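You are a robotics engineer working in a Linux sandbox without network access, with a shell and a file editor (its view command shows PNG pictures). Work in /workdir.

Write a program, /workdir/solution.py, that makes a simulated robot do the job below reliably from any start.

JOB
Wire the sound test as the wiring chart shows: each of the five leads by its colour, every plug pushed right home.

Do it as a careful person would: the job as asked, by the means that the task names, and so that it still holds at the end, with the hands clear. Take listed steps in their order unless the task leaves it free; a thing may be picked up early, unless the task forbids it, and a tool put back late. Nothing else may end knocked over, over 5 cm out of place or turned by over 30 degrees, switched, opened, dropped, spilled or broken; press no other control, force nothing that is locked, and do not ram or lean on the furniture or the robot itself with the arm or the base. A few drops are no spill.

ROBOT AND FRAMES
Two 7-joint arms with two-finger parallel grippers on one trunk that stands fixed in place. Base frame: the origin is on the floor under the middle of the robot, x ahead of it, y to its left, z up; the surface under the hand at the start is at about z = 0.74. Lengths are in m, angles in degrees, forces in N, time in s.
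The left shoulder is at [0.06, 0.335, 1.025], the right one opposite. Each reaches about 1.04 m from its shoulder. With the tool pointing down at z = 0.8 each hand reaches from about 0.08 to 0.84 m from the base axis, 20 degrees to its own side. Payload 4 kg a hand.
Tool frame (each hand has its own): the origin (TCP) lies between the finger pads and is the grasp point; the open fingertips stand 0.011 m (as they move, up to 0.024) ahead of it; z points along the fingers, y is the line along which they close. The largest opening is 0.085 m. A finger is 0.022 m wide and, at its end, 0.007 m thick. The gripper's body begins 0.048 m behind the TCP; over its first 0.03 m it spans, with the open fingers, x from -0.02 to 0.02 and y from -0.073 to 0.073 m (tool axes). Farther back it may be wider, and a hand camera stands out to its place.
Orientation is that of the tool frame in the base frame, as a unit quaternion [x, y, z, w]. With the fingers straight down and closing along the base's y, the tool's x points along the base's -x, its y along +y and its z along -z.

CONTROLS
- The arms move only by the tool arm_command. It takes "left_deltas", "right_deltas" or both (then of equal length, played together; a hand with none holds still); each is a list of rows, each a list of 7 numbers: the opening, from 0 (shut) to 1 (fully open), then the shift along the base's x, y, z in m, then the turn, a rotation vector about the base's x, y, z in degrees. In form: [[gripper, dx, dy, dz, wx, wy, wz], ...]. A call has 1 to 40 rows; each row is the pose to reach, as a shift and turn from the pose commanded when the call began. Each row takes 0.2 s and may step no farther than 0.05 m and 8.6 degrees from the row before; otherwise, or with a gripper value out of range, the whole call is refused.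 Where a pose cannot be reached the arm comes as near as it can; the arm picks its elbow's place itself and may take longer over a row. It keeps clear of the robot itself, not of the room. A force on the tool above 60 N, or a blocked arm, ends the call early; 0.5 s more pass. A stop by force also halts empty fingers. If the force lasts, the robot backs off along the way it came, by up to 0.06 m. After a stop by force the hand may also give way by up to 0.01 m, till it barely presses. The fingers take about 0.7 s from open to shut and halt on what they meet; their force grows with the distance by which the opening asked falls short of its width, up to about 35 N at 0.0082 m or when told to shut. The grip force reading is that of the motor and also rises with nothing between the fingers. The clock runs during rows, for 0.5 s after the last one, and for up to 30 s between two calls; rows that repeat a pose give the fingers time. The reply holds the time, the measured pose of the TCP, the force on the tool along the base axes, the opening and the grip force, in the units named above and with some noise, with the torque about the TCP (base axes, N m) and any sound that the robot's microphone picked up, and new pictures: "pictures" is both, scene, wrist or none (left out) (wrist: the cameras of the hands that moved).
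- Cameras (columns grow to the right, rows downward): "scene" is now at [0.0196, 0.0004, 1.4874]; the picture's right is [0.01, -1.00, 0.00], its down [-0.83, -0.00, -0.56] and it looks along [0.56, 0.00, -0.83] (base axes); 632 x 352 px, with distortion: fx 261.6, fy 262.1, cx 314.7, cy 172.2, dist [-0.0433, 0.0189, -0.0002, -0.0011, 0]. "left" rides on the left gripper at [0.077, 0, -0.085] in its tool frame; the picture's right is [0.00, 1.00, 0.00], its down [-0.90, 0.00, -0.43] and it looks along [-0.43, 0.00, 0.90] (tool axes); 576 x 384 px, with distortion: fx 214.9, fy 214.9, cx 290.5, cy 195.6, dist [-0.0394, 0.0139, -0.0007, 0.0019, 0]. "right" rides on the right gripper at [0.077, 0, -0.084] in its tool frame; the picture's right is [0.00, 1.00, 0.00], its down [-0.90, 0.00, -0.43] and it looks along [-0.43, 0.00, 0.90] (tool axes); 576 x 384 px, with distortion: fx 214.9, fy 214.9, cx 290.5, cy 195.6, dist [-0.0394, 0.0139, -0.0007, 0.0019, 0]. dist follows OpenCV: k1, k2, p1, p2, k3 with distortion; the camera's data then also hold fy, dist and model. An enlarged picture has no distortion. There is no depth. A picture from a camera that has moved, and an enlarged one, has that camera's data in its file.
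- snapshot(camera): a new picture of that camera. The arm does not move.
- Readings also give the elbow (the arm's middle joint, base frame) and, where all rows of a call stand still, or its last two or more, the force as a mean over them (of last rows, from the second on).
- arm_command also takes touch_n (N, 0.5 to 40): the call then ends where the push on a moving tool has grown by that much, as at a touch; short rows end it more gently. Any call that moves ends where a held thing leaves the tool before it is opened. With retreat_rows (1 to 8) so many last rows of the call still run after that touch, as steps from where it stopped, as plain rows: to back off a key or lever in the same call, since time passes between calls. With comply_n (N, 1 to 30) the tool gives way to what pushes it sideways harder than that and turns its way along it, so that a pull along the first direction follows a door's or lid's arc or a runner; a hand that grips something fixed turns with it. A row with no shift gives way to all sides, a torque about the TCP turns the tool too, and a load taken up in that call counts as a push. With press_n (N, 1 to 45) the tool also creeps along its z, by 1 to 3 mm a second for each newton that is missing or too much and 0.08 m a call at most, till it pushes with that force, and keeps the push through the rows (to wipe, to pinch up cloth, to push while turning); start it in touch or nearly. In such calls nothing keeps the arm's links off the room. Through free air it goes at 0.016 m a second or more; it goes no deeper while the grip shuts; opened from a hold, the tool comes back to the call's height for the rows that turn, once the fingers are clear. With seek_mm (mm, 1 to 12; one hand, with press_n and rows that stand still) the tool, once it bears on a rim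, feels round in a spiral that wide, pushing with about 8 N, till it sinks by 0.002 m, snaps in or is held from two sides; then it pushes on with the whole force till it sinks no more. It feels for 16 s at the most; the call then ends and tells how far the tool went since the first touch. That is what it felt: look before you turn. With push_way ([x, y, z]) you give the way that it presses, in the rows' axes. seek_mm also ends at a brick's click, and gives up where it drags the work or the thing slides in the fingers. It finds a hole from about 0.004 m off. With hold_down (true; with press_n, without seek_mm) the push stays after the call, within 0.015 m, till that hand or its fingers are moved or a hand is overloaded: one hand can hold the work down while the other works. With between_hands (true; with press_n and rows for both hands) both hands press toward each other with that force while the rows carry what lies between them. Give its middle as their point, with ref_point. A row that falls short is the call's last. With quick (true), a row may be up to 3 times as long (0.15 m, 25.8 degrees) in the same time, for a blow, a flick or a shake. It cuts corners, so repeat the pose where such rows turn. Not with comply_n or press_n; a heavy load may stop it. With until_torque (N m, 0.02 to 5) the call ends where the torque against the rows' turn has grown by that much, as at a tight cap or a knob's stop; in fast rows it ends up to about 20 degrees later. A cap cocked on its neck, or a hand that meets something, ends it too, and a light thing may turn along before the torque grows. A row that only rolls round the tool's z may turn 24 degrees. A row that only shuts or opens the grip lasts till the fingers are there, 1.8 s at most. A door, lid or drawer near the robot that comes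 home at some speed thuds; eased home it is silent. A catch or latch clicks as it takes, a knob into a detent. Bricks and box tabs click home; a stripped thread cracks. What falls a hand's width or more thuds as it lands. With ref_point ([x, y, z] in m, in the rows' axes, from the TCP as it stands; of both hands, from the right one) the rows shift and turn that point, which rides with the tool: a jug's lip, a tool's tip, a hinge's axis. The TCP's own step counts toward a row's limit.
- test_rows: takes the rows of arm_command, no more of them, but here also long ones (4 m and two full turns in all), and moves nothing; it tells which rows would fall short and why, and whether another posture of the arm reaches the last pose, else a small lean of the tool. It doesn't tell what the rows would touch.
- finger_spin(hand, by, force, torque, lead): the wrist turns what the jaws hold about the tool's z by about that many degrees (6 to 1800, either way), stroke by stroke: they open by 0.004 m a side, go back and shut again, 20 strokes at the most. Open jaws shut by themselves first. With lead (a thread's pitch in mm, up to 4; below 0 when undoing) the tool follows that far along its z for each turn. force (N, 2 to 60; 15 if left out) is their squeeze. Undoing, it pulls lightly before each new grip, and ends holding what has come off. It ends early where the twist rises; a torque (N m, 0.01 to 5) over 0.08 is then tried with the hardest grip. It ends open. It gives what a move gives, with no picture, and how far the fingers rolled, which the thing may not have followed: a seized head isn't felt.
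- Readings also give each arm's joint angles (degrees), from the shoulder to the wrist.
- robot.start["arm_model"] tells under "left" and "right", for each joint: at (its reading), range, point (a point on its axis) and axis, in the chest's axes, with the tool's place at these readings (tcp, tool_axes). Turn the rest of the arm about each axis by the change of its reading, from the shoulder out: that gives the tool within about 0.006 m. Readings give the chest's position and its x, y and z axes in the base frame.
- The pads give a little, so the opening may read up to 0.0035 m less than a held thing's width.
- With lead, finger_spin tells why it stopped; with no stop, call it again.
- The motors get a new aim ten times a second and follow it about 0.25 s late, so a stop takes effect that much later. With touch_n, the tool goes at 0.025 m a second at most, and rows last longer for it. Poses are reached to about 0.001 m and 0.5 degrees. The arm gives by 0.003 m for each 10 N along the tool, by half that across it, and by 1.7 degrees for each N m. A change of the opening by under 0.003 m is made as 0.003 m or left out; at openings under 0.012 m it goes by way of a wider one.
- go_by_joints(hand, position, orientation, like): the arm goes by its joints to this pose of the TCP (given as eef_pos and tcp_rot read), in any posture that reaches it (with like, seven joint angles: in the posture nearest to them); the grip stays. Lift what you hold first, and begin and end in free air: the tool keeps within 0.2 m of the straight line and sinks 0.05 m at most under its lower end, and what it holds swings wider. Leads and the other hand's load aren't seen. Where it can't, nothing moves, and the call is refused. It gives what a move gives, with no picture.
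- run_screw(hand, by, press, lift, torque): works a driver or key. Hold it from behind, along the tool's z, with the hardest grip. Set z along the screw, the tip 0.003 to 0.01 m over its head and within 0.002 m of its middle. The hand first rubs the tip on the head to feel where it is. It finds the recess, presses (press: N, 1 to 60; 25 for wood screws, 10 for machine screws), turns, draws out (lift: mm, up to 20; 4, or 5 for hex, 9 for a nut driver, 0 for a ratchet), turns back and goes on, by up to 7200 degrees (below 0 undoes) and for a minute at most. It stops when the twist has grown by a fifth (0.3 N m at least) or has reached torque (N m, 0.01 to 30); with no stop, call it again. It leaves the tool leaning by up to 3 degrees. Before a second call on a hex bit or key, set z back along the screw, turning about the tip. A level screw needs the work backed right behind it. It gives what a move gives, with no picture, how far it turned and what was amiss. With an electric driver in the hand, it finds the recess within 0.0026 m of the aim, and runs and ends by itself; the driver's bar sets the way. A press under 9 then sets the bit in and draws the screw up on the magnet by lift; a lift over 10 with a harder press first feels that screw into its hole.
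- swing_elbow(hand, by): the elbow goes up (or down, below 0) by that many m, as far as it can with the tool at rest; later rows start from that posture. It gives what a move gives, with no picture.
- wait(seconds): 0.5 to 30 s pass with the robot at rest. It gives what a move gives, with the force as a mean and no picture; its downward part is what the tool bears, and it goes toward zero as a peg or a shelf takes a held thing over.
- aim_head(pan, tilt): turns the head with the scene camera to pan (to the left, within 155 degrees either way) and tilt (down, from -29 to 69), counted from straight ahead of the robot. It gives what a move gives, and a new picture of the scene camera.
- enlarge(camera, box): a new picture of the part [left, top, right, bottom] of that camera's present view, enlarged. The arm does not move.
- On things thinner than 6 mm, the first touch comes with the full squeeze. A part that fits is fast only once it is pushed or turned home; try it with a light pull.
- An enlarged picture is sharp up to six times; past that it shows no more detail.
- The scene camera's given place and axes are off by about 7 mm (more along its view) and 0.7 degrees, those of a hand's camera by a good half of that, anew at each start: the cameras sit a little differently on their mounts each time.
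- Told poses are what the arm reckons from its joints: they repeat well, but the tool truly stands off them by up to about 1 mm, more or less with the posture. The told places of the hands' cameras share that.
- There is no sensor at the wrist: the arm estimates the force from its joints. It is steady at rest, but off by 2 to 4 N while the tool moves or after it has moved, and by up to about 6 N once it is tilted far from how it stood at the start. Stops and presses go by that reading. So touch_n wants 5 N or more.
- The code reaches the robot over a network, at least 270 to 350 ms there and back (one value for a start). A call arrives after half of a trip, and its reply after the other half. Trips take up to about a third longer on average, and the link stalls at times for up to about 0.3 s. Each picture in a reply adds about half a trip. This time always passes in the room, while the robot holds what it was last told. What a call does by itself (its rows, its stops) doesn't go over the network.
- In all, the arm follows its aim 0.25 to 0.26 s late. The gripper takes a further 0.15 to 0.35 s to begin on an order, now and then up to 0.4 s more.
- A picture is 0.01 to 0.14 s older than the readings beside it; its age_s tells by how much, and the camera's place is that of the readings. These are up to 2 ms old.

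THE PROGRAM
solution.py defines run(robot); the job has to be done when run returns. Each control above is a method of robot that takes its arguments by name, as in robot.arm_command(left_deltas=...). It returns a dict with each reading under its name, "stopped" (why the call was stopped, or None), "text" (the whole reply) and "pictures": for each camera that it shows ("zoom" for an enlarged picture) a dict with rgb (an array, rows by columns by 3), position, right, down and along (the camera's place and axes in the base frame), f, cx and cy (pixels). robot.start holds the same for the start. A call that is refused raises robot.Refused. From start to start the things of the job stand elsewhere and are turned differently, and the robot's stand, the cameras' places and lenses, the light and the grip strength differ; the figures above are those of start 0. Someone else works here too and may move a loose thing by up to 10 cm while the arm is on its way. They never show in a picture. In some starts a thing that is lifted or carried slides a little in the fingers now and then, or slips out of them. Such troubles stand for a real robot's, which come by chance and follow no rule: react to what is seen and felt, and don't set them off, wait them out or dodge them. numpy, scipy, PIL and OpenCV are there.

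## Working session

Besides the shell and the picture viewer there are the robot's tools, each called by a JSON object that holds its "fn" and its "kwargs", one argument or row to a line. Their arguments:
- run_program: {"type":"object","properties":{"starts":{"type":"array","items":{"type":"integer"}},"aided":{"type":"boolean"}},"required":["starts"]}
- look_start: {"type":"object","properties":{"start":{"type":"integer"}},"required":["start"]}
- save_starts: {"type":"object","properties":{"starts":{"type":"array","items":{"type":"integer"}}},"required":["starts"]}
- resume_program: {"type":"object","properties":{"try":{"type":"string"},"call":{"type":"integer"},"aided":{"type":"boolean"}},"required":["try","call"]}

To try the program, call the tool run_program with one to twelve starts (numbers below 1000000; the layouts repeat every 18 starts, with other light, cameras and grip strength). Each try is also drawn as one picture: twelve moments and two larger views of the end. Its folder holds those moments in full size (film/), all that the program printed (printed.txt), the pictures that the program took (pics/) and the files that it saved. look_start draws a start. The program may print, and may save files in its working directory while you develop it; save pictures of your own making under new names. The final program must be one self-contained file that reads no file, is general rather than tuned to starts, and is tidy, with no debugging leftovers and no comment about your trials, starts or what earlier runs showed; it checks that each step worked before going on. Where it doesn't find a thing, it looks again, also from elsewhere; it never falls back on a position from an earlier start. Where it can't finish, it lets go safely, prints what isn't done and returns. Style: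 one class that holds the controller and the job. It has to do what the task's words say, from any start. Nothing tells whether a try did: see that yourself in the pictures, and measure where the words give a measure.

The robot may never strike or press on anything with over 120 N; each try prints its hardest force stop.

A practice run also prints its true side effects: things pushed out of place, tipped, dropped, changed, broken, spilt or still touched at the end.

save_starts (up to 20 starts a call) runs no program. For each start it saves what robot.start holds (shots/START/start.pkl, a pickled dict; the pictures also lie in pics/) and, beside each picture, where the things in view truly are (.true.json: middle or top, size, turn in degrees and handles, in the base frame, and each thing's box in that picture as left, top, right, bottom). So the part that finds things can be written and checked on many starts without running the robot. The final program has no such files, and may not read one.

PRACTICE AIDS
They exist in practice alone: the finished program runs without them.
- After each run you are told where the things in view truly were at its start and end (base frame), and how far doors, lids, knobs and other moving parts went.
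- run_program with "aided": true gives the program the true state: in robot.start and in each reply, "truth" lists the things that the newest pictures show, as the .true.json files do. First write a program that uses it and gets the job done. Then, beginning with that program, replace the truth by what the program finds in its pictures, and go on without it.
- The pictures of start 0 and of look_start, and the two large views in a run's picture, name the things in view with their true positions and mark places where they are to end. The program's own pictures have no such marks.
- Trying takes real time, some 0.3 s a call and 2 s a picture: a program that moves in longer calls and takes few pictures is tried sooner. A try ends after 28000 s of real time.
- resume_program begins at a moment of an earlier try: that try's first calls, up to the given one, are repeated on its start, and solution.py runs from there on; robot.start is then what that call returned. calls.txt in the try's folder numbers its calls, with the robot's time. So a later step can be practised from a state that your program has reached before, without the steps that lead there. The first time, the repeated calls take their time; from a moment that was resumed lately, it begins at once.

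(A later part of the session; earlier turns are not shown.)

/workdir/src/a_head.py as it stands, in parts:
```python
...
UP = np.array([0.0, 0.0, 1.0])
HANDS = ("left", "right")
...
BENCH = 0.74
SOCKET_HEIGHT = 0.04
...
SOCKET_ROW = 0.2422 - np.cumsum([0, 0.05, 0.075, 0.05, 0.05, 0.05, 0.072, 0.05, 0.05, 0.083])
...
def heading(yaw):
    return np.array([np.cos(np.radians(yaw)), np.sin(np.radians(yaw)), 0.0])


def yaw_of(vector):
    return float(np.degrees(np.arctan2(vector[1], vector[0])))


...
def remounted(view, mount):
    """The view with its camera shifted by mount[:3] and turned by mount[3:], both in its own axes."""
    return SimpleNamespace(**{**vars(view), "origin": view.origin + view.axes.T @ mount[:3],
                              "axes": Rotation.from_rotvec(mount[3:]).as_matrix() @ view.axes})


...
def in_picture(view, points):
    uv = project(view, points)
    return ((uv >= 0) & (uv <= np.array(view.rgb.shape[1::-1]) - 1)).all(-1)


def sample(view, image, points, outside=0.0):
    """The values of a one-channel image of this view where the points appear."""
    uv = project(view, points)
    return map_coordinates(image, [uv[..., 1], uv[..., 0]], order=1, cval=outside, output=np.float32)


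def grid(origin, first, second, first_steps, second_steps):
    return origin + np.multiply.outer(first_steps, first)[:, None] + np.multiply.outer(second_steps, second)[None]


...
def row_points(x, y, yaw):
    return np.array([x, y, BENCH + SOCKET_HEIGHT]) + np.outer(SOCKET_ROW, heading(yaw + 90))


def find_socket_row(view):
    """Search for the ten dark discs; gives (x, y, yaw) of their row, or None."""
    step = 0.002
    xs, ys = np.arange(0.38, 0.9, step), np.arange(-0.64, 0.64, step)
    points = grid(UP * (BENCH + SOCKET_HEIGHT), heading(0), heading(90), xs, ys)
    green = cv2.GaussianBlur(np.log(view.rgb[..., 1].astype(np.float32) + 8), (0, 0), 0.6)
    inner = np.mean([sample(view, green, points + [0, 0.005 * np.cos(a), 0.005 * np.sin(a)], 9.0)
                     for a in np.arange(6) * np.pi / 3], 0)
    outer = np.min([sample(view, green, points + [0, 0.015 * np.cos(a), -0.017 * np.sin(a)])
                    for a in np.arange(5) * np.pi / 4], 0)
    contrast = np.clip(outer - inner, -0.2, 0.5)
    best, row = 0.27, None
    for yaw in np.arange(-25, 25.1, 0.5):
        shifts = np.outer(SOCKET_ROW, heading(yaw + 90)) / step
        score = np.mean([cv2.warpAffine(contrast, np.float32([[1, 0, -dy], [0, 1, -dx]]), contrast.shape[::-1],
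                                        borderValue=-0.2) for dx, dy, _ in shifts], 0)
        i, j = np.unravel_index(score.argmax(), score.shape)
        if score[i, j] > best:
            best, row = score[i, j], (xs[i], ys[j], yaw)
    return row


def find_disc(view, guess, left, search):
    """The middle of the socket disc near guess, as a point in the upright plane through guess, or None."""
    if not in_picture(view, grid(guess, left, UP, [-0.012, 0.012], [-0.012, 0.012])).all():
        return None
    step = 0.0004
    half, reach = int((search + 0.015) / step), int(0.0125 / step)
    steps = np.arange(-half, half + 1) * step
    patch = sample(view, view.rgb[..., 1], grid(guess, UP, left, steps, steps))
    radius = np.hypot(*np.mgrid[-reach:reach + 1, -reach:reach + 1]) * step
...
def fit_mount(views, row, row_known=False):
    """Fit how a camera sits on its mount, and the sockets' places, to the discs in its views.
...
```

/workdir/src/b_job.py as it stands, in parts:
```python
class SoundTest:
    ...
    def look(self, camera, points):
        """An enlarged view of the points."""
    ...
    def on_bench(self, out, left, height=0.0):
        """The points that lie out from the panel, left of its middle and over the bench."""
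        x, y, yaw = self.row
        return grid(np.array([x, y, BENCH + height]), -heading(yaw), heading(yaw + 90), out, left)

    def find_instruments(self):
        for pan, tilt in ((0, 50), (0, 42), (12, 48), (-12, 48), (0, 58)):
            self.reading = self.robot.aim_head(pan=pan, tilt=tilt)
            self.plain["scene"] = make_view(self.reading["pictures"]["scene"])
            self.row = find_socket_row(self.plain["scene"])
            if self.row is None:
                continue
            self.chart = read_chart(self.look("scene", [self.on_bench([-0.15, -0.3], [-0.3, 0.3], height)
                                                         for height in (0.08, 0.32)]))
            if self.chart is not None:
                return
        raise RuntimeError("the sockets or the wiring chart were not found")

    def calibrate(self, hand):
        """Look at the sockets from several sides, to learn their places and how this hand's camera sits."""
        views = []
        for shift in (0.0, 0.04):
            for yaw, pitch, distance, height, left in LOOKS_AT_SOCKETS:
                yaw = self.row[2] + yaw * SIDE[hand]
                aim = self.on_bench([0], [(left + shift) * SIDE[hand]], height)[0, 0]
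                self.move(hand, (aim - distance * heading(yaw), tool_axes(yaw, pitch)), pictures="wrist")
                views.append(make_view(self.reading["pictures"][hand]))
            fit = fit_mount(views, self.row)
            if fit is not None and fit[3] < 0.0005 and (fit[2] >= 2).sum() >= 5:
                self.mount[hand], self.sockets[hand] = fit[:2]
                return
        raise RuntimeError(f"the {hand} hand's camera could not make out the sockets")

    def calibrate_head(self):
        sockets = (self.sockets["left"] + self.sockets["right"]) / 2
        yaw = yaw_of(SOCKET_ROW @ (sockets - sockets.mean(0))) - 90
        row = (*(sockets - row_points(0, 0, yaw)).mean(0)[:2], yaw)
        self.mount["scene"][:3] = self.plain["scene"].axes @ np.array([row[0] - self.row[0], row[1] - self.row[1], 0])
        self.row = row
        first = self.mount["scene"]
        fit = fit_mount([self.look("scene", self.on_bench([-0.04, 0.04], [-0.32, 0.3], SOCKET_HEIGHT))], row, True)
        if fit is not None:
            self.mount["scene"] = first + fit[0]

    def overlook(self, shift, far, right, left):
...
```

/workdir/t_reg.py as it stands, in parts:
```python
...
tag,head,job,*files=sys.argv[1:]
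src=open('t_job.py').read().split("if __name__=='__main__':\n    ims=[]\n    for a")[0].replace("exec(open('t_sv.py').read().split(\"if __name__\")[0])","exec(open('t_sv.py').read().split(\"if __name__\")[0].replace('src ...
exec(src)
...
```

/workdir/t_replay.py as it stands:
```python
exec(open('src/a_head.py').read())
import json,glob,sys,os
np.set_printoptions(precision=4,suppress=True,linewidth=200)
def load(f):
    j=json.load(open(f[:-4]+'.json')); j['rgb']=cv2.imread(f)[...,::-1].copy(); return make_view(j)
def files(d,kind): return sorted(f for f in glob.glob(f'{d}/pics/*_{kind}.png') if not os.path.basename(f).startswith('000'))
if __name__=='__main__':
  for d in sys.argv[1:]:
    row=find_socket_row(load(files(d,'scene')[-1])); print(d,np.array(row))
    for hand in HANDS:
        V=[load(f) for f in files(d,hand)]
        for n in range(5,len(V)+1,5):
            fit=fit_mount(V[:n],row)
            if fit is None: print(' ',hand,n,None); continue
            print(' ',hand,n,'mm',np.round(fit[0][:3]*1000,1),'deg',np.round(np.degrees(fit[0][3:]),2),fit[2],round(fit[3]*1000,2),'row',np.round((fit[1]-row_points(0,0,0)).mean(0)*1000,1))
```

```bash
cd /workdir && python3 - <<'EOF'
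a=open('src/a_head.py').read()
def sub(s,x,y):
    assert s.count(x)==1,(s.count(x),x); return s.replace(x,y)
old=a[a.index('def find_socket_row(view):'):a.index('    best, row = 0.27, None')]
new='''def disc_contrast(view, points):
    """How much darker than their surroundings upright discs at the points are; 0 outside the picture."""
    green = cv2.GaussianBlur(np.log(view.rgb[..., 1].astype(np.float32) + 8), (0, 0), 0.6)
    inner = np.mean([sample(view, green, points + [0, 0.005 * np.cos(a), 0.005 * np.sin(a)], 9.0)
                     for a in np.arange(6) * np.pi / 3], 0)
    outer = np.min([sample(view, green, points + [0, 0.015 * np.cos(a), -0.017 * np.sin(a)])
                    for a in np.arange(5) * np.pi / 4], 0)
    return np.clip(outer - inner, -0.2, 0.5) * in_picture(view, points)


def find_socket_row(views, least):
    """Search for the ten dark discs; gives (x, y, yaw) of their row, or None if its contrast is under least."""
    step = 0.002
    xs, ys = np.arange(0.38, 0.9, step), np.arange(-0.64, 0.64, step)
    points = grid(UP * (BENCH + SOCKET_HEIGHT), heading(0), heading(90), xs, ys)
    contrast = np.mean([disc_contrast(view, points) for view in views], 0)
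'''
a=sub(a,old,new); a=sub(a,'    best, row = 0.27, None','    best, row = least, None')
open('src/a_head.py','w').write(a)
EOF
cat > t_rows.py <<'EOF'
exec(open('t_replay.py').read().split("if __name__")[0])
src=open('src/a_head.py').read(); s=src[src.index('def find_socket_row'):src.index('def find_disc')]
s=s.replace('    return row\n','''    far=[]
    for yaw in (row[2],):
        shifts = np.outer(SOCKET_ROW, heading(yaw + 90)) / step
        score = np.mean([cv2.warpAffine(contrast, np.float32([[1, 0, -dy], [0, 1, -dx]]), contrast.shape[::-1], borderValue=-0.2) for dx, dy, _ in shifts], 0)
        far.append(score[:, np.abs(ys-row[1])>.02].max())
    return row,best,max(far)
'''); exec(s)
for d in sys.argv[1:]:
    if not files(d,'left') or not files(d,'right') or not files(d,'scene'): continue
    row,b,f=find_socket_row([load(files(d,'scene')[-1])],0); out=[d[5:],'head %.2f/%.2f'%(b,f)]; R=[row]
    for hand in HANDS:
        V=[load(f) for f in files(d,hand)][:5]; t=time.time()
        r,b,f=find_socket_row(V,-1); out.append(f'{hand[0]} {b:.2f}/{f:.2f}'); R.append(r)
        fit=fit_mount(V,r)
        true=(fit[1]-row_points(0,0,0)).mean(0)
        out.append(f'seen {fit[2].sum()} n2 {(fit[2]>=2).sum()} miss {fit[3]*1000:.2f} err {np.round((np.array(r[:2])-true[:2])*1000).astype(int)} {r[2]}')
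        R[-1]=true
    print(*out,'| head err',np.round((np.array(row[:2])-R[1][:2])*1000).astype(int),'l-r',np.round((R[1]-R[2])*1000,1),flush=True)
EOF
sed -i 's/^import json,glob,sys,os/import json,glob,sys,os,time/' t_replay.py; nproc; time python3 t_rows.py runs/024_start*
```

```text
2
024_start100 head 0.49/0.23 l 0.25/0.13 seen 29 n2 6 miss 0.06 err [-6 -2] 0.0 r 0.24/0.16 seen 25 n2 6 miss 0.07 err [ 0 -6] -0.5 | head err [-10   2] l-r [-0.2  0.3  0.1]
024_start101 head 0.48/0.23 l 0.27/0.19 seen 27 n2 6 miss 0.09 err [2 1] 1.0 r 0.26/0.16 seen 31 n2 7 miss 0.17 err [ 3 -2] 0.0 | head err [ 6 27] l-r [-0.6 -1.3 -0.4]
024_start102 head 0.46/0.24 l 0.27/0.15 seen 30 n2 6 miss 0.11 err [ 3 -5] 1.0 r 0.30/0.18 seen 29 n2 6 miss 0.07 err [-2  0] 0.5 | head err [3 7] l-r [ 0.5  0.9 -0. ]
024_start103 head 0.45/0.22 l 0.28/0.17 seen 29 n2 6 miss 0.15 err [-3  1] 0.5 r 0.31/0.19 seen 29 n2 6 miss 0.05 err [ 1 -3] 0.5 | head err [ 3 11] l-r [1.5 1.8 0. ]
024_start104 head 0.40/0.18 l 0.26/0.15 seen 27 n2 6 miss 0.04 err [0 4] 0.0 r 0.29/0.18 seen 28 n2 6 miss 0.05 err [1 1] 0.5 | head err [0 2] l-r [ 0.4  0.9 -0.3]
024_start105 head 0.49/0.24 l 0.26/0.16 seen 27 n2 6 miss 0.05 err [-5 -2] 0.0 r 0.26/0.17 seen 28 n2 6 miss 0.08 err [-5 -4] 0.0 | head err [-1  4] l-r [-0.4  0.   0. ]
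024_start106 head 0.50/0.24 l 0.27/0.17 seen 27 n2 6 miss 0.12 err [ 0 -5] 0.0 r 0.26/0.16 seen 26 n2 6 miss 0.05 err [-3 -1] 0.0 | head err [-2 -1] l-r [0.3 2.  0.6]
024_start107 head 0.50/0.25 l 0.24/0.14 seen 28 n2 6 miss 0.08 err [-1  2] -0.5 r 0.23/0.16 seen 27 n2 6 miss 0.09 err [-5 -4] 0.0 | head err [1 4] l-r [-1.2 -0.1 -0.4]
024_start108 head 0.43/0.23 l 0.27/0.15 seen 28 n2 6 miss 0.11 err [ 3 -7] 0.0 r 0.30/0.20 seen 28 n2 6 miss 0.24 err [ 0 -5] -0.5 | head err [-15   7] l-r [1.4 1.6 0.2]
024_start109 head 0.45/0.21 l 0.26/0.16 seen 28 n2 6 miss 0.09 err [4 2] 0.0 r 0.23/0.17 seen 26 n2 6 miss 0.13 err [-6 -3] 1.0 | head err [-6  0] l-r [ 0.7 -0.5  0.5]
024_start110 head 0.48/0.23 l 0.29/0.17 seen 29 n2 6 miss 0.08 err [0 0] -0.5 r 0.30/0.19 seen 28 n2 6 miss 0.13 err [-3 -2] 1.0 | head err [6 8] l-r [ 0.5  0.2 -0.2]
024_start111 head 0.46/0.22 l 0.28/0.17 seen 30 n2 6 miss 0.07 err [-2  1] 0.0 r 0.32/0.19 seen 33 n2 7 miss 0.10 err [3 3] -0.5 | head err [16 13] l-r [1.4 1.6 0.9]
real	0m53.301s
user	1m3.533s
sys	0m11.307s
```

```bash
cd /workdir && (python3 t_rows.py runs/014_start* runs/019_start* > tmp/rows1.txt 2>&1 & python3 t_rows.py runs/022_start* runs/023_start* > tmp/rows2.txt 2>&1; wait); cat tmp/rows1.txt tmp/rows2.txt | sed 's/seen //g; s/miss //g; s/_start/_/' | cut -c1-170
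```

```text
014_23 head 0.49/0.24 l 0.25/0.16 27 n2 6 0.07 err [-3  0] -0.5 r 0.24/0.17 26 n2 6 0.13 err [-6 -3] 0.0 | head err [ 3 -2] l-r [ 2.3  0.5 -0.2]
014_24 head 0.48/0.23 l 0.27/0.17 28 n2 6 0.10 err [ 3 -4] -0.5 r 0.27/0.19 27 n2 6 0.08 err [-2  0] 0.0 | head err [-3 -2] l-r [ 0.8 -0.1 -0.1]
014_25 head 0.49/0.23 l 0.21/0.11 24 n2 6 0.06 err [-5  1] -0.5 r 0.26/0.16 23 n2 5 0.08 err [ 0 -5] -0.5 | head err [-11 -11] l-r [-0.9  0.5  0.2]
014_26 head 0.31/0.23 l 0.27/0.16 27 n2 6 0.10 err [2 0] 1.0 r 0.21/0.12 27 n2 6 0.13 err [ 1 -1] 0.0 | head err [-4 -6] l-r [ 0.6  1.  -0.2]
014_27 head 0.50/0.23 l 0.29/0.17 30 n2 6 0.06 err [ 0 -4] 0.0 r 0.28/0.17 33 n2 7 0.07 err [-6 -3] 0.0 | head err [14 16] l-r [ 0.   0.9 -0.2]
014_28 head 0.46/0.22 l 0.26/0.18 28 n2 6 0.07 err [-3  0] 0.0 r 0.30/0.18 31 n2 7 0.09 err [-4 -3] -1.0 | head err [21  8] l-r [ 0.2 -1.   0.5]
014_29 head 0.49/0.23 l 0.25/0.15 27 n2 6 0.14 err [-2 -3] 0.5 r 0.30/0.18 27 n2 6 0.09 err [-1  1] -0.5 | head err [ 2 -1] l-r [-1.1 -0.1 -0.5]
014_30 head 0.48/0.23 l 0.26/0.13 26 n2 6 0.18 err [-4  0] -0.5 r 0.32/0.21 27 n2 6 0.15 err [ 2 -1] -0.5 | head err [-6 10] l-r [-1.1  0.7  0.6]
014_31 head 0.49/0.24 l 0.26/0.15 26 n2 6 0.08 err [1 3] 0.0 r 0.27/0.17 26 n2 5 0.15 err [ 1 -2] 0.0 | head err [ 1 -7] l-r [1.8 0.6 0.4]
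014_32 head 0.49/0.24 l 0.29/0.18 27 n2 5 0.08 err [ 2 -2] 0.5 r 0.29/0.22 29 n2 7 0.12 err [0 1] 0.0 | head err [22 -2] l-r [ 0.7  1.  -0.5]
014_33 head 0.50/0.24 l 0.28/0.16 28 n2 6 0.06 err [-2  3] -0.5 r 0.17/0.10 28 n2 6 0.09 err [-5 -5] 0.0 | head err [2 5] l-r [-0.8 -0.3  0.1]
014_34 head 0.45/0.21 l 0.27/0.17 27 n2 6 0.09 err [-3 -3] 0.0 r 0.31/0.20 30 n2 7 0.11 err [-1  1] 0.0 | head err [1 3] l-r [0.  0.5 0.3]
019_28 head 0.46/0.22 l 0.25/0.18 28 n2 6 0.09 err [-3  0] -0.5 r 0.29/0.18 31 n2 7 0.10 err [-3 -3] -1.0 | head err [21  8] l-r [-0.3 -0.6  0.4]
019_30 head 0.48/0.23 l 0.26/0.14 26 n2 6 0.14 err [-4  0] -0.5 r 0.32/0.21 27 n2 6 0.19 err [ 3 -3] -0.5 | head err [-6 10] l-r [-1.1 -0.5  0.3]
019_31 head 0.49/0.24 l 0.26/0.16 26 n2 6 0.07 err [-2  3] -0.5 r 0.27/0.17 26 n2 5 0.18 err [ 1 -2] 0.0 | head err [ 2 -7] l-r [ 1.4  0.7 -0.3]
019_34 head 0.45/0.21 l 0.27/0.16 27 n2 6 0.11 err [-3 -3] 0.0 r 0.30/0.19 30 n2 7 0.08 err [-1  1] 0.0 | head err [1 3] l-r [0.5 0.5 0.6]
019_36 head 0.49/0.24 l 0.21/0.15 27 n2 6 0.10 err [ 2 -3] 0.0 r 0.26/0.18 23 n2 5 0.11 err [-2 -2] 0.5 | head err [-8 -3] l-r [-0.7  0.5  0.3]
019_37 head 0.46/0.22 l 0.29/0.16 28 n2 6 0.11 err [-5  0] 0.0 r 0.30/0.20 31 n2 7 0.06 err [ 0 -1] 0.0 | head err [7 8] l-r [-0.6 -1.   0.2]
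019_38 head 0.41/0.21 l 0.29/0.16 28 n2 6 0.08 err [-2  2] 0.0 r 0.30/0.18 27 n2 6 0.12 err [-4  1] 0.0 | head err [12  4] l-r [-0.4  0.6 -0. ]
019_39 head 0.45/0.21 l 0.18/0.12 26 n2 6 0.08 err [2 2] 0.5 r 0.26/0.16 26 n2 6 0.08 err [1 1] 0.0 | head err [-12  -4] l-r [-0.6  0.3 -0.4]
019_40 head 0.50/0.24 l 0.28/0.16 26 n2 6 0.11 err [-2 -2] 0.0 r 0.30/0.20 30 n2 6 0.13 err [ 1 -2] 0.0 | head err [0 8] l-r [-1.1 -1.8  0.3]
019_41 head 0.49/0.23 l 0.26/0.16 28 n2 6 0.14 err [-5 -5] 0.0 r 0.30/0.17 29 n2 6 0.07 err [-3  0] 0.0 | head err [3 1] l-r [ 1.5 -1.3  0.9]
019_42 head 0.39/0.18 l 0.26/0.17 27 n2 6 0.09 err [ 0 -2] 0.0 r 0.30/0.19 29 n2 6 0.10 err [2 4] 0.5 | head err [2 0] l-r [-0.7  0.3 -0.2]
019_53 head 0.47/0.22 l 0.20/0.12 27 n2 6 0.08 err [-4 -3] 1.0 r 0.32/0.22 30 n2 7 0.07 err [ 1 -4] 0.0 | head err [16  1] l-r [1.6 0.5 0.1]
022_38 head 0.42/0.21 l 0.29/0.16 28 n2 6 0.13 err [-2  3] 0.0 r 0.30/0.18 27 n2 6 0.07 err [-4 -1] 0.0 | head err [12  5] l-r [-0.6  0.1  0.1]
022_41 head 0.48/0.23 l 0.24/0.15 26 n2 6 0.09 err [-4 -4] 0.0 r 0.30/0.18 28 n2 6 0.09 err [-4  0] 0.0 | head err [4 0] l-r [ 0.5 -1.4 -0.1]
022_43 head 0.49/0.23 l 0.23/0.14 26 n2 5 0.07 err [0 4] 0.0 r 0.30/0.18 28 n2 6 0.07 err [-1 -3] 0.0 | head err [10 -4] l-r [-1.7  0.9 -0.3]
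022_44 head 0.47/0.23 l 0.30/0.17 29 n2 6 0.09 err [-1  1] 0.0 r 0.30/0.18 27 n2 6 0.05 err [-6  1] 0.5 | head err [7 5] l-r [ 0.8 -0.4 -0.3]
022_45 head 0.49/0.24 l 0.31/0.20 28 n2 6 0.14 err [ 2 -2] 0.5 r 0.32/0.21 30 n2 7 0.09 err [ 2 -3] 0.0 | head err [22  4] l-r [-0.5  1.1 -0.1]
022_46 head 0.50/0.23 l 0.22/0.11 25 n2 6 0.29 err [-3  7] 0.5 r 0.23/0.16 25 n2 5 0.09 err [-5 -1] 1.5 | head err [-3 -5] l-r [ 0.6 -2.2 -0.4]
022_47 head 0.50/0.24 l 0.26/0.14 26 n2 6 0.12 err [-1 -3] -1.0 r 0.31/0.18 29 n2 6 0.12 err [-2  6] 0.0 | head err [-11   9] l-r [ 1.   0.2 -0.2]
022_48 head 0.48/0.22 l 0.26/0.13 26 n2 6 0.08 err [-4  2] 0.0 r 0.30/0.18 26 n2 6 0.11 err [-3  0] 0.0 | head err [6 0] l-r [ 1.3 -1.6 -0.7]
022_49 head 0.48/0.24 l 0.30/0.17 30 n2 6 0.11 err [ 6 -2] 0.5 r 0.32/0.19 32 n2 7 0.19 err [ 2 -1] -1.0 | head err [ 6 10] l-r [ 0.4  1.1 -0.1]
022_50 head 0.50/0.24 l 0.17/0.11 27 n2 6 0.12 err [-1 -1] 0.0 r 0.33/0.20 29 n2 7 0.08 err [ 0 -3] 0.5 | head err [11  1] l-r [-0.9  0.3 -0.4]
022_51 head 0.50/0.24 l 0.32/0.20 30 n2 6 0.08 err [0 3] 0.0 r 0.29/0.19 29 n2 6 0.10 err [-5  0] 0.0 | head err [10  7] l-r [ 0.6  0.4 -0.6]
022_52 head 0.49/0.23 l 0.27/0.15 26 n2 6 0.09 err [-2 -3] -1.0 r 0.25/0.19 26 n2 5 0.23 err [ 0 -2] 0.0 | head err [  4 -11] l-r [1.9 0.3 0.3]
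023_41 head 0.48/0.23 l 0.24/0.15 27 n2 6 0.14 err [-4 -4] 0.0 r 0.30/0.18 28 n2 6 0.10 err [-4  0] 0.0 | head err [4 0] l-r [ 0.7 -1.3 -0.3]
023_45 head 0.49/0.24 l 0.31/0.22 28 n2 6 0.13 err [ 2 -2] 0.0 r 0.32/0.21 30 n2 7 0.07 err [ 2 -3] 0.0 | head err [22  4] l-r [-0.1  0.8  0.4]
023_48 head 0.48/0.22 l 0.26/0.13 26 n2 6 0.09 err [-4  2] 0.0 r 0.29/0.19 27 n2 6 0.07 err [-2  2] -0.5 | head err [6 0] l-r [ 0.4 -1.8 -0.2]
023_54 head 0.49/0.23 l 0.25/0.16 29 n2 6 0.07 err [5 0] -0.5 r 0.33/0.19 29 n2 6 0.10 err [ 3 -3] 0.0 | head err [7 0] l-r [-0.2  1.1 -0.1]
023_55 head 0.50/0.24 l 0.25/0.16 27 n2 6 0.19 err [1 1] 0.0 r 0.26/0.17 26 n2 6 0.08 err [-2 -5] 0.0 | head err [-9 -1] l-r [1.5 0.3 0.2]
023_56 head 0.49/0.23 l 0.26/0.17 25 n2 6 0.09 err [ 0 -4] 0.0 r 0.26/0.17 27 n2 6 0.07 err [-3 -2] 0.0 | head err [6 2] l-r [ 1.1  0.5 -0.2]
023_57 head 0.32/0.16 l 0.12/0.09 25 n2 6 0.09 err [-3 -1] 1.0 r 0.29/0.18 28 n2 6 0.09 err [ 5 -2] 0.0 | head err [-9  7] l-r [ 0.1 -1.  -0.5]
023_58 head 0.49/0.23 l 0.26/0.16 26 n2 6 0.11 err [4 1] 0.5 r 0.25/0.17 25 n2 5 0.08 err [-1 -1] 0.5 | head err [ 0 -5] l-r [-0.4 -1.6 -0.4]
023_59 head 0.46/0.24 l 0.24/0.16 27 n2 6 0.07 err [-3  2] -0.5 r 0.25/0.18 26 n2 5 0.11 err [0 0] 0.0 | head err [-1 -6] l-r [-1.1  2.2 -0.6]
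023_60 head 0.50/0.24 l 0.23/0.15 28 n2 6 0.07 err [ 0 -3] 0.5 r 0.31/0.19 27 n2 6 0.11 err [0 0] -0.5 | head err [-2  7] l-r [-0.4  2.5 -0.4]
023_61 head 0.49/0.24 l 0.23/0.13 25 n2 5 0.08 err [-1  2] 0.0 r 0.24/0.16 24 n2 5 0.07 err [-2  5] 0.0 | head err [ -1 -10] l-r [-0.7  0.8  0.1]
023_62 head 0.47/0.22 l 0.29/0.17 26 n2 5 0.06 err [-1  3] -0.5 r 0.24/0.18 26 n2 6 0.06 err [-1 -4] 0.0 | head err [ 19 -17] l-r [0.6 0.7 0.2]
```

```bash
cd /workdir && python3 - <<'EOF'
exec(open('t_replay.py').read().split("if __name__")[0])
ims=[]
for d in ['023_start57','014_start26','022_start50','024_start104']:
    d='runs/'+d
    ims+= [cv2.resize(cv2.imread(files(d,'scene')[-1])[40:230,180:480],(480,304),interpolation=cv2.INTER_CUBIC)]+[cv2.resize(cv2.imread(files(d,h)[0])[::-1,::-1],(456,304)) for h in HANDS]
cv2.imwrite('tmp/m.png',np.vstack([np.hstack(ims[k:k+3]) for k in range(0,12,3)]))
EOF
```

```text
(no output)
```

View /workdir/tmp/m.png

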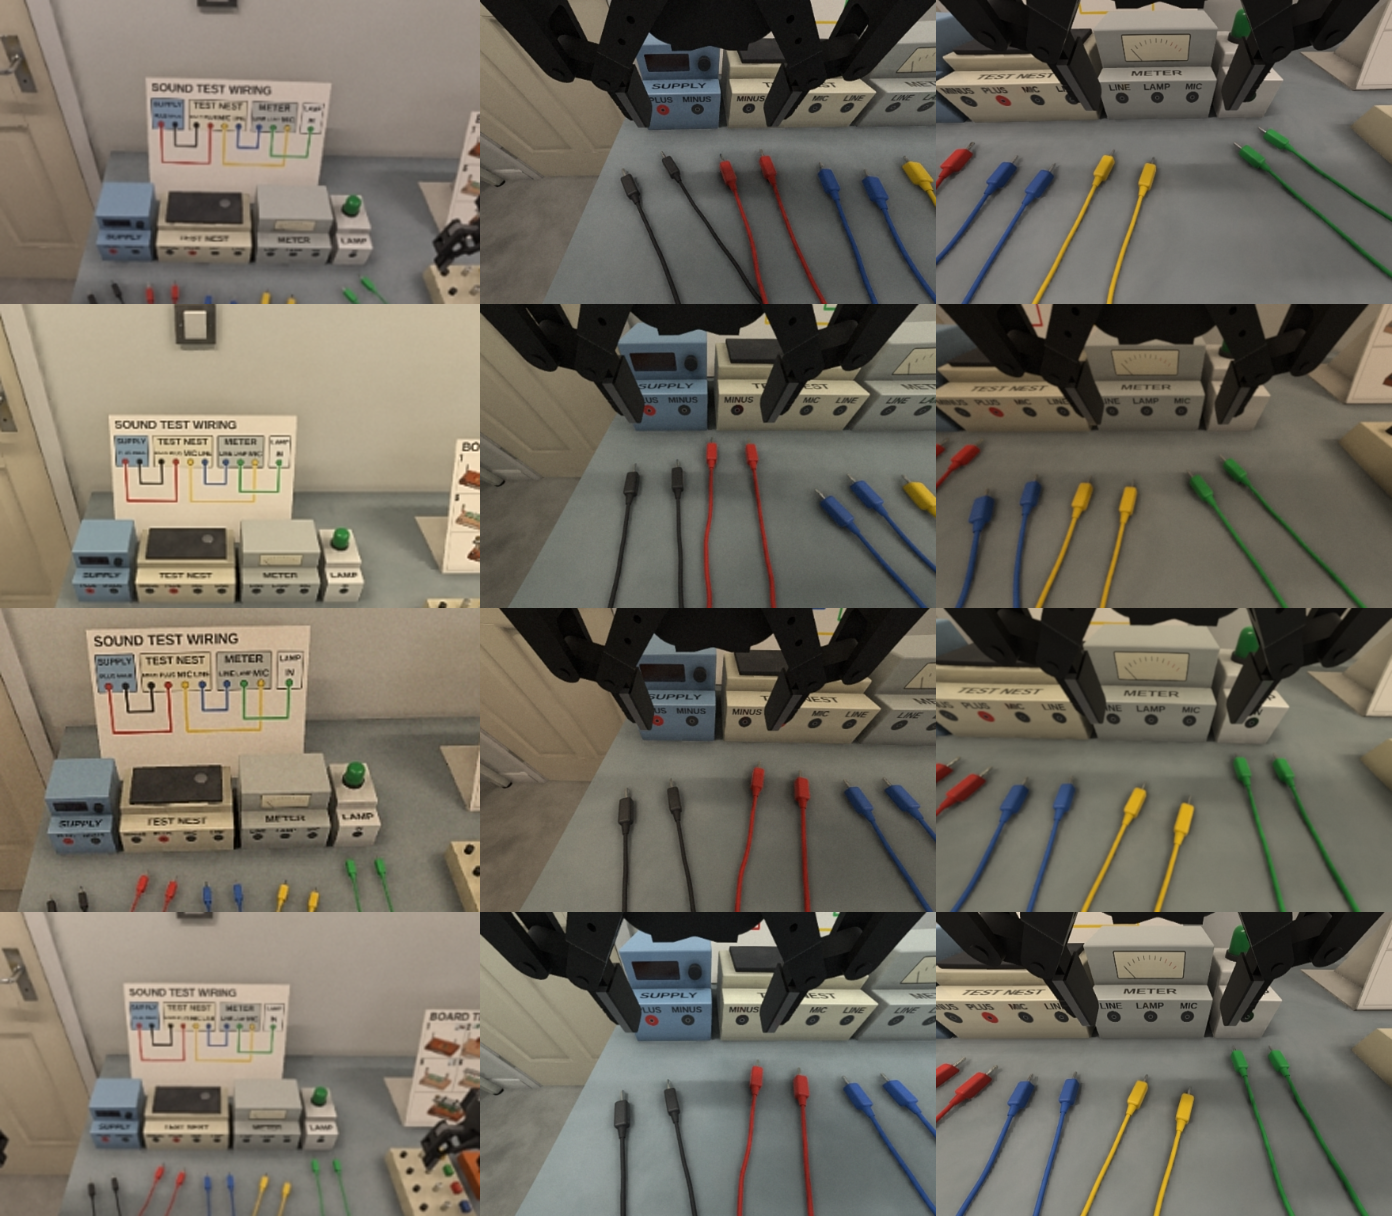

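```bash
cd /workdir && python3 - <<'EOF'
b=open('src/b_job.py').read()
def sub(s,x,y):
    assert s.count(x)==1,(s.count(x),x); return s.replace(x,y)
b=sub(b,'''    def find_instruments(self):
''','''    def look_at_sockets(self):
        return self.look("scene", self.on_bench([-0.04, 0.04], [-0.36, 0.34], SOCKET_HEIGHT))

    def find_instruments(self):
        """Find the row of sockets with the head, confirm it in an enlarged view, and read the chart behind it."""
''')
b=sub(b,'''            self.row = find_socket_row(self.plain["scene"])
            if self.row is None:
''','''            self.row = find_socket_row([self.plain["scene"]], 0.12)
            if self.row is not None:
                self.row = find_socket_row([self.look_at_sockets()], 0.27)
            if self.row is None:
''')
b=sub(b,'''            fit = fit_mount(views, self.row)
            if fit is not None and fit[3] < 0.0005 and (fit[2] >= 2).sum() >= 5:
                self.mount[hand], self.sockets[hand] = fit[:2]
                return
''','''            fit = fit_mount(views, find_socket_row(views, 0.05) or self.row)
            if fit is None:
                continue
            mount, sockets, sightings, miss = fit
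            agrees = all(np.linalg.norm((sockets - known).mean(0)) < 0.008 for known in self.sockets.values())
            if agrees and miss < 0.0005 and (sightings >= 2).sum() >= 5:
                self.mount[hand], self.sockets[hand] = mount, sockets
                return
''')
b=sub(b,'''    def calibrate_head(self):
''','''    def calibrate_head(self):
        """Learn how the head's camera sits, from the sockets as the hands found them."""
''')
b=sub(b,'''fit_mount([self.look("scene", self.on_bench([-0.04, 0.04], [-0.32, 0.3], SOCKET_HEIGHT))], row, True)''','''fit_mount([self.look_at_sockets()], row, True)''')
open('src/b_job.py','w').write(b)
EOF
cat > t_rows2.py <<'EOF'
exec(open('t_rows.py').read().split("for d in sys.argv")[0])
out=[]
for d in sys.argv[1:]:
    if len(files(d,'zoom'))<2: continue
    r0,b0,f0=find_socket_row([load(files(d,'scene')[-1])],0)
    r,b,f=find_socket_row([load(files(d,'zoom')[1])],0)
    out.append(f'{d[14:]}:{b0:.2f}>{b:.2f}/{f:.2f}'+(' DIFF' if np.hypot(r[0]-r0[0],r[1]-r0[1])>.005 else ''))
print(*out)
EOF
python3 t_rows2.py runs/014_start* runs/019_start* runs/022_start* runs/023_start* runs/024_start*
```

```text
23:0.49>0.50/0.26 DIFF 24:0.48>0.50/0.26 25:0.49>0.50/0.24 26:0.31>0.33/0.23 27:0.50>0.50/0.27 28:0.46>0.50/0.24 29:0.49>0.50/0.26 30:0.48>0.50/0.25 31:0.49>0.50/0.26 32:0.49>0.50/0.25 33:0.50>0.50/0.26 34:0.45>0.50/0.25 28:0.46>0.50/0.24 30:0.48>0.50/0.25 31:0.49>0.50/0.27 34:0.45>0.50/0.25 36:0.49>0.50/0.26 37:0.46>0.50/0.24 38:0.41>0.48/0.23 39:0.45>0.50/0.25 40:0.50>0.50/0.27 41:0.49>0.50/0.24 DIFF 42:0.39>0.50/0.25 53:0.47>0.50/0.25 38:0.42>0.47/0.23 41:0.48>0.50/0.24 43:0.49>0.50/0.25 44:0.47>0.50/0.26 45:0.49>0.50/0.26 46:0.50>0.50/0.24 47:0.50>0.50/0.27 48:0.48>0.50/0.25 49:0.48>0.50/0.25 50:0.50>0.50/0.27 51:0.50>0.50/0.27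 52:0.49>0.50/0.26 41:0.48>0.50/0.25 45:0.49>0.50/0.26 48:0.48>0.50/0.25 54:0.49>0.50/0.24 55:0.50>0.50/0.25 56:0.49>0.50/0.26 57:0.32>0.39/0.23 58:0.49>0.50/0.25 59:0.46>0.50/0.25 60:0.50>0.50/0.25 61:0.49>0.50/0.27 62:0.47>0.50/0.26 100:0.49>0.50/0.24 101:0.48>0.50/0.25 102:0.46>0.50/0.27 103:0.45>0.50/0.25 104:0.40>0.50/0.25 105:0.49>0.50/0.26 106:0.50>0.50/0.28 107:0.50>0.50/0.24 108:0.43>0.47/0.25 109:0.45>0.50/0.25 110:0.48>0.50/0.24 111:0.46>0.50/0.24
```

```bash
cd /workdir && cat > t_rows3.py <<'EOF'
exec(open('t_rows.py').read().split("for d in sys.argv")[0])
ROW0=SOCKET_ROW.copy()
for d in sys.argv[1:]:
    out=[]
    for sc in (.955,.97,.985,1,1.015,1.03,1.045):
        SOCKET_ROW=ROW0*sc
        r,b,f=find_socket_row([load(files(d,'zoom')[1])],0); out.append(f'{sc}:{b:.2f}/{f:.2f}')
    SOCKET_ROW=ROW0
    print(d,*out)
    for hand in HANDS:
        V=[load(f) for f in files(d,hand)][:5]; r,b,f=find_socket_row(V,0); fit=fit_mount(V,r)
        print('   ',hand,round(b,2),np.round(fit[0][:3]*1000,1),np.round(np.degrees(fit[0][3:]),1),'single',[np.round((np.array(find_socket_row([v],-1)[0][:2])-r[:2])*1000).astype(int).tolist() for v in V])
EOF
python3 t_rows3.py runs/014_start26 runs/023_start57 runs/022_start50 runs/019_start38
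```

```text
runs/014_start26 0.955:0.50/0.26 0.97:0.50/0.24 0.985:0.50/0.25 1:0.33/0.23 1.015:0.22/0.20 1.03:0.20/0.15 1.045:0.16/0.14
    left 0.27 [-2.  -0.8 -2.3] [ 0.   0.  -0.3] single [[-8, 10], [2, 0], [-4, 2], [0, 0], [-4, 2]]
    right 0.21 [-2.6 -0.5 -8.1] [ 0.  -0.4 -0.1] single [[0, -2], [0, 0], [-2, 0], [-84, -80], [4, 2]]
runs/023_start57 0.955:0.47/0.24 0.97:0.50/0.23 0.985:0.50/0.24 1:0.39/0.23 1.015:0.23/0.19 1.03:0.21/0.16 1.045:0.18/0.14
    left 0.12 [ 2.8  4.  -6.5] [ 0.1 -0.  -0.3] single [[-10, 14], [2, -48], [-26, -18], [-4, 0], [-24, 6]]
    right 0.29 [-0.3 -5.1  2.7] [-0.2 -0.4  0.1] single [[2, 0], [-2, -2], [-2, -4], [2, 6], [-2, -2]]
runs/022_start50 0.955:0.28/0.21 0.97:0.42/0.25 0.985:0.50/0.25 1:0.50/0.27 1.015:0.50/0.27 1.03:0.35/0.23 1.045:0.24/0.19
    left 0.17 [ 2.9  0.1 -8.3] [0.3 0.1 0.1] single [[-8, 10], [4, -86], [-2, 0], [-4, 172], [4, 0]]
    right 0.33 [ 5.4 -2.1  2.7] [ 0.2  0.8 -0.1] single [[-2, -2], [-2, -2], [-2, 0], [2, 2], [0, 2]]
runs/019_start38 0.955:0.19/0.14 0.97:0.23/0.21 0.985:0.35/0.21 1:0.48/0.23 1.015:0.50/0.26 1.03:0.50/0.27 1.045:0.44/0.25
    left 0.29 [-2.8  1.   4.8] [-0.1 -0.2 -0.2] single [[0, -4], [0, -4], [-4, 0], [0, 4], [-2, -4]]
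    right 0.3 [1.6 1.6 5.8] [ 0.2  0.1 -0.2] single [[-2, -4], [-2, 2], [-2, 4], [2, 0], [-4, -2]]
```

```bash
cd /workdir && python3 - <<'EOF'
a=open('src/a_head.py').read(); b=open('src/b_job.py').read()
def sub(s,x,y):
    assert s.count(x)==1,(s.count(x),x); return s.replace(x,y)
old=a[a.index('def find_socket_row('):a.index('def find_disc(')]
new='''def find_socket_row(views, slack, least):
    """Search for the ten dark discs in the views of a camera whose height may be off by up to slack.

    Gives the (x, y, yaw) of their row and how much too high it appears; both None if its contrast is under least.
    """
    step = 0.002
    xs, ys = np.arange(0.38, 0.9, step), np.arange(-0.64, 0.64, step)
    best, found = least, (None, None)
    for rise in sorted(np.linspace(-slack, slack, 5), key=abs):
        points = grid(UP * (BENCH + SOCKET_HEIGHT + rise), heading(0), heading(90), xs, ys)
        contrast = np.mean([disc_contrast(view, points) for view in views], 0)
        for yaw in np.arange(-25, 25.1, 0.5):
            shifts = np.outer(SOCKET_ROW, heading(yaw + 90)) / step
            score = np.mean([cv2.warpAffine(contrast, np.float32([[1, 0, -dy], [0, 1, -dx]]), contrast.shape[::-1])
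                             for dx, dy, _ in shifts], 0)
            i, j = np.unravel_index(score.argmax(), score.shape)
            if score[i, j] > best:
                best, found = score[i, j], ((xs[i], ys[j], yaw), rise)
    return found


'''
a=sub(a,old,new)
a=sub(a,'return np.clip(outer - inner, -0.2, 0.5) * in_picture(view, points)','return np.clip(outer - inner, -0.2, 0.7) * in_picture(view, points)')
b=sub(b,'''    def look_at_sockets(self):
        return self.look("scene", self.on_bench([-0.04, 0.04], [-0.36, 0.34], SOCKET_HEIGHT))

''','')
b=sub(b,'''"""Find the row of sockets with the head, confirm it in an enlarged view, and read the chart behind it."""''','''"""Find the row of sockets with the head, and read the chart behind it."""''')
b=sub(b,'''            self.row = find_socket_row([self.plain["scene"]], 0.12)
            if self.row is not None:
                self.row = find_socket_row([self.look_at_sockets()], 0.27)
            if self.row is None:
                continue
''','''            self.row, rise = find_socket_row([self.plain["scene"]], 0.03, 0.22)
            if self.row is None:
                continue
            self.mount["scene"][:3] = self.plain["scene"].axes @ (-rise * UP)
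''')
b=sub(b,'find_socket_row(views, 0.05) or self.row','find_socket_row(views, 0.01, 0.1)[0] or self.row')
b=sub(b,'''self.mount["scene"][:3] = self.plain["scene"].axes @ np.array([row[0]''','''self.mount["scene"][:3] += self.plain["scene"].axes @ np.array([row[0]''')
b=sub(b,'''        first = self.mount["scene"]
        fit = fit_mount([self.look_at_sockets()], row, True)
        if fit is not None:
            self.mount["scene"] = first + fit[0]
''','''        fit = fit_mount([self.look("scene", self.on_bench([-0.04, 0.04], [-0.32, 0.3], SOCKET_HEIGHT))], row, True)
        if fit is not None:
            self.mount["scene"] += fit[0]
''')
open('src/a_head.py','w').write(a); open('src/b_job.py','w').write(b)
EOF
cat > t_rows4.py <<'EOF'
exec(open('t_replay.py').read().split("if __name__")[0])
src=open('src/a_head.py').read(); s=src[src.index('def find_socket_row'):src.index('def find_disc')]
s=s.replace("    best, found =","    M=np.zeros(len(ys))\n    best, found =").replace("            i, j = np","            M=np.maximum(M,score.max(0))\n            i, j = np").replace('    return found\n','    return (*found,best,M[np.abs(ys-found[0][1])>.02].max())\n'); exec(s)
mm=lambda v:''.join('%4d'%round(x*1000) for x in v)
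for d in sys.argv[1:]:
    plain=load(files(d,'scene')[-1]); t=time.time()
    row,rise,b,f=find_socket_row([plain],.03,0); out=[d[14:].rjust(3),'H %.2f/%.2f'%(b,f),mm([rise])]; S=[]
    for hand in HANDS:
        V=[load(f) for f in files(d,hand)][:5]
        r,ri,b,f=find_socket_row(V,.01,0); fit=fit_mount(V,r); S.append(fit[1])
        out.append(f'| {b:.2f}/{f:.2f} n{fit[2].sum()} {(fit[2]>=2).sum()}'+mm(np.array(r[:2])-(fit[1]-row_points(0,0,0)).mean(0)[:2]))
    sockets=(S[0]+S[1])/2; yaw = yaw_of(SOCKET_ROW @ (sockets - sockets.mean(0))) - 90
    r=(*(sockets - row_points(0, 0, yaw)).mean(0)[:2], yaw)
    m=np.r_[plain.axes@np.array([r[0]-row[0],r[1]-row[1],-rise]),0,0,0]
    fit=fit_mount([remounted(load(files(d,'zoom')[1]),m)],r,True)
    print(*out,'| err',mm(np.array(row[:2])-r[:2]),'fit',None if fit is None else f'{fit[2].sum()} {fit[3]*1000:.2f}'+mm(fit[0][:3]),'%.0fs'%(time.time()-t),flush=True)
EOF
(python3 t_rows4.py runs/014_start* runs/019_start{36,37,39,40,42,53} runs/024_start10[0-5] > tmp/rows1.txt 2>&1 & python3 t_rows4.py runs/022_start* runs/023_start{5[4-9],6?} runs/024_start1{0[6-9],1?} > tmp/rows2.txt 2>&1; wait); cat tmp/rows1.txt tmp/rows2.txt
```

```text
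Traceback (most recent call last):
  File "/workdir/t_rows4.py", line 10, in <module>
    r,ri,b,f=find_socket_row(V,.01,0); fit=fit_mount(V,r); S.append(fit[1])
                                                                    ~~~^^^
TypeError: 'NoneType' object is not subscriptable
Traceback (most recent call last):
  File "/workdir/t_rows4.py", line 10, in <module>
    r,ri,b,f=find_socket_row(V,.01,0); fit=fit_mount(V,r); S.append(fit[1])
                                                                    ~~~^^^
TypeError: 'NoneType' object is not subscriptable
```

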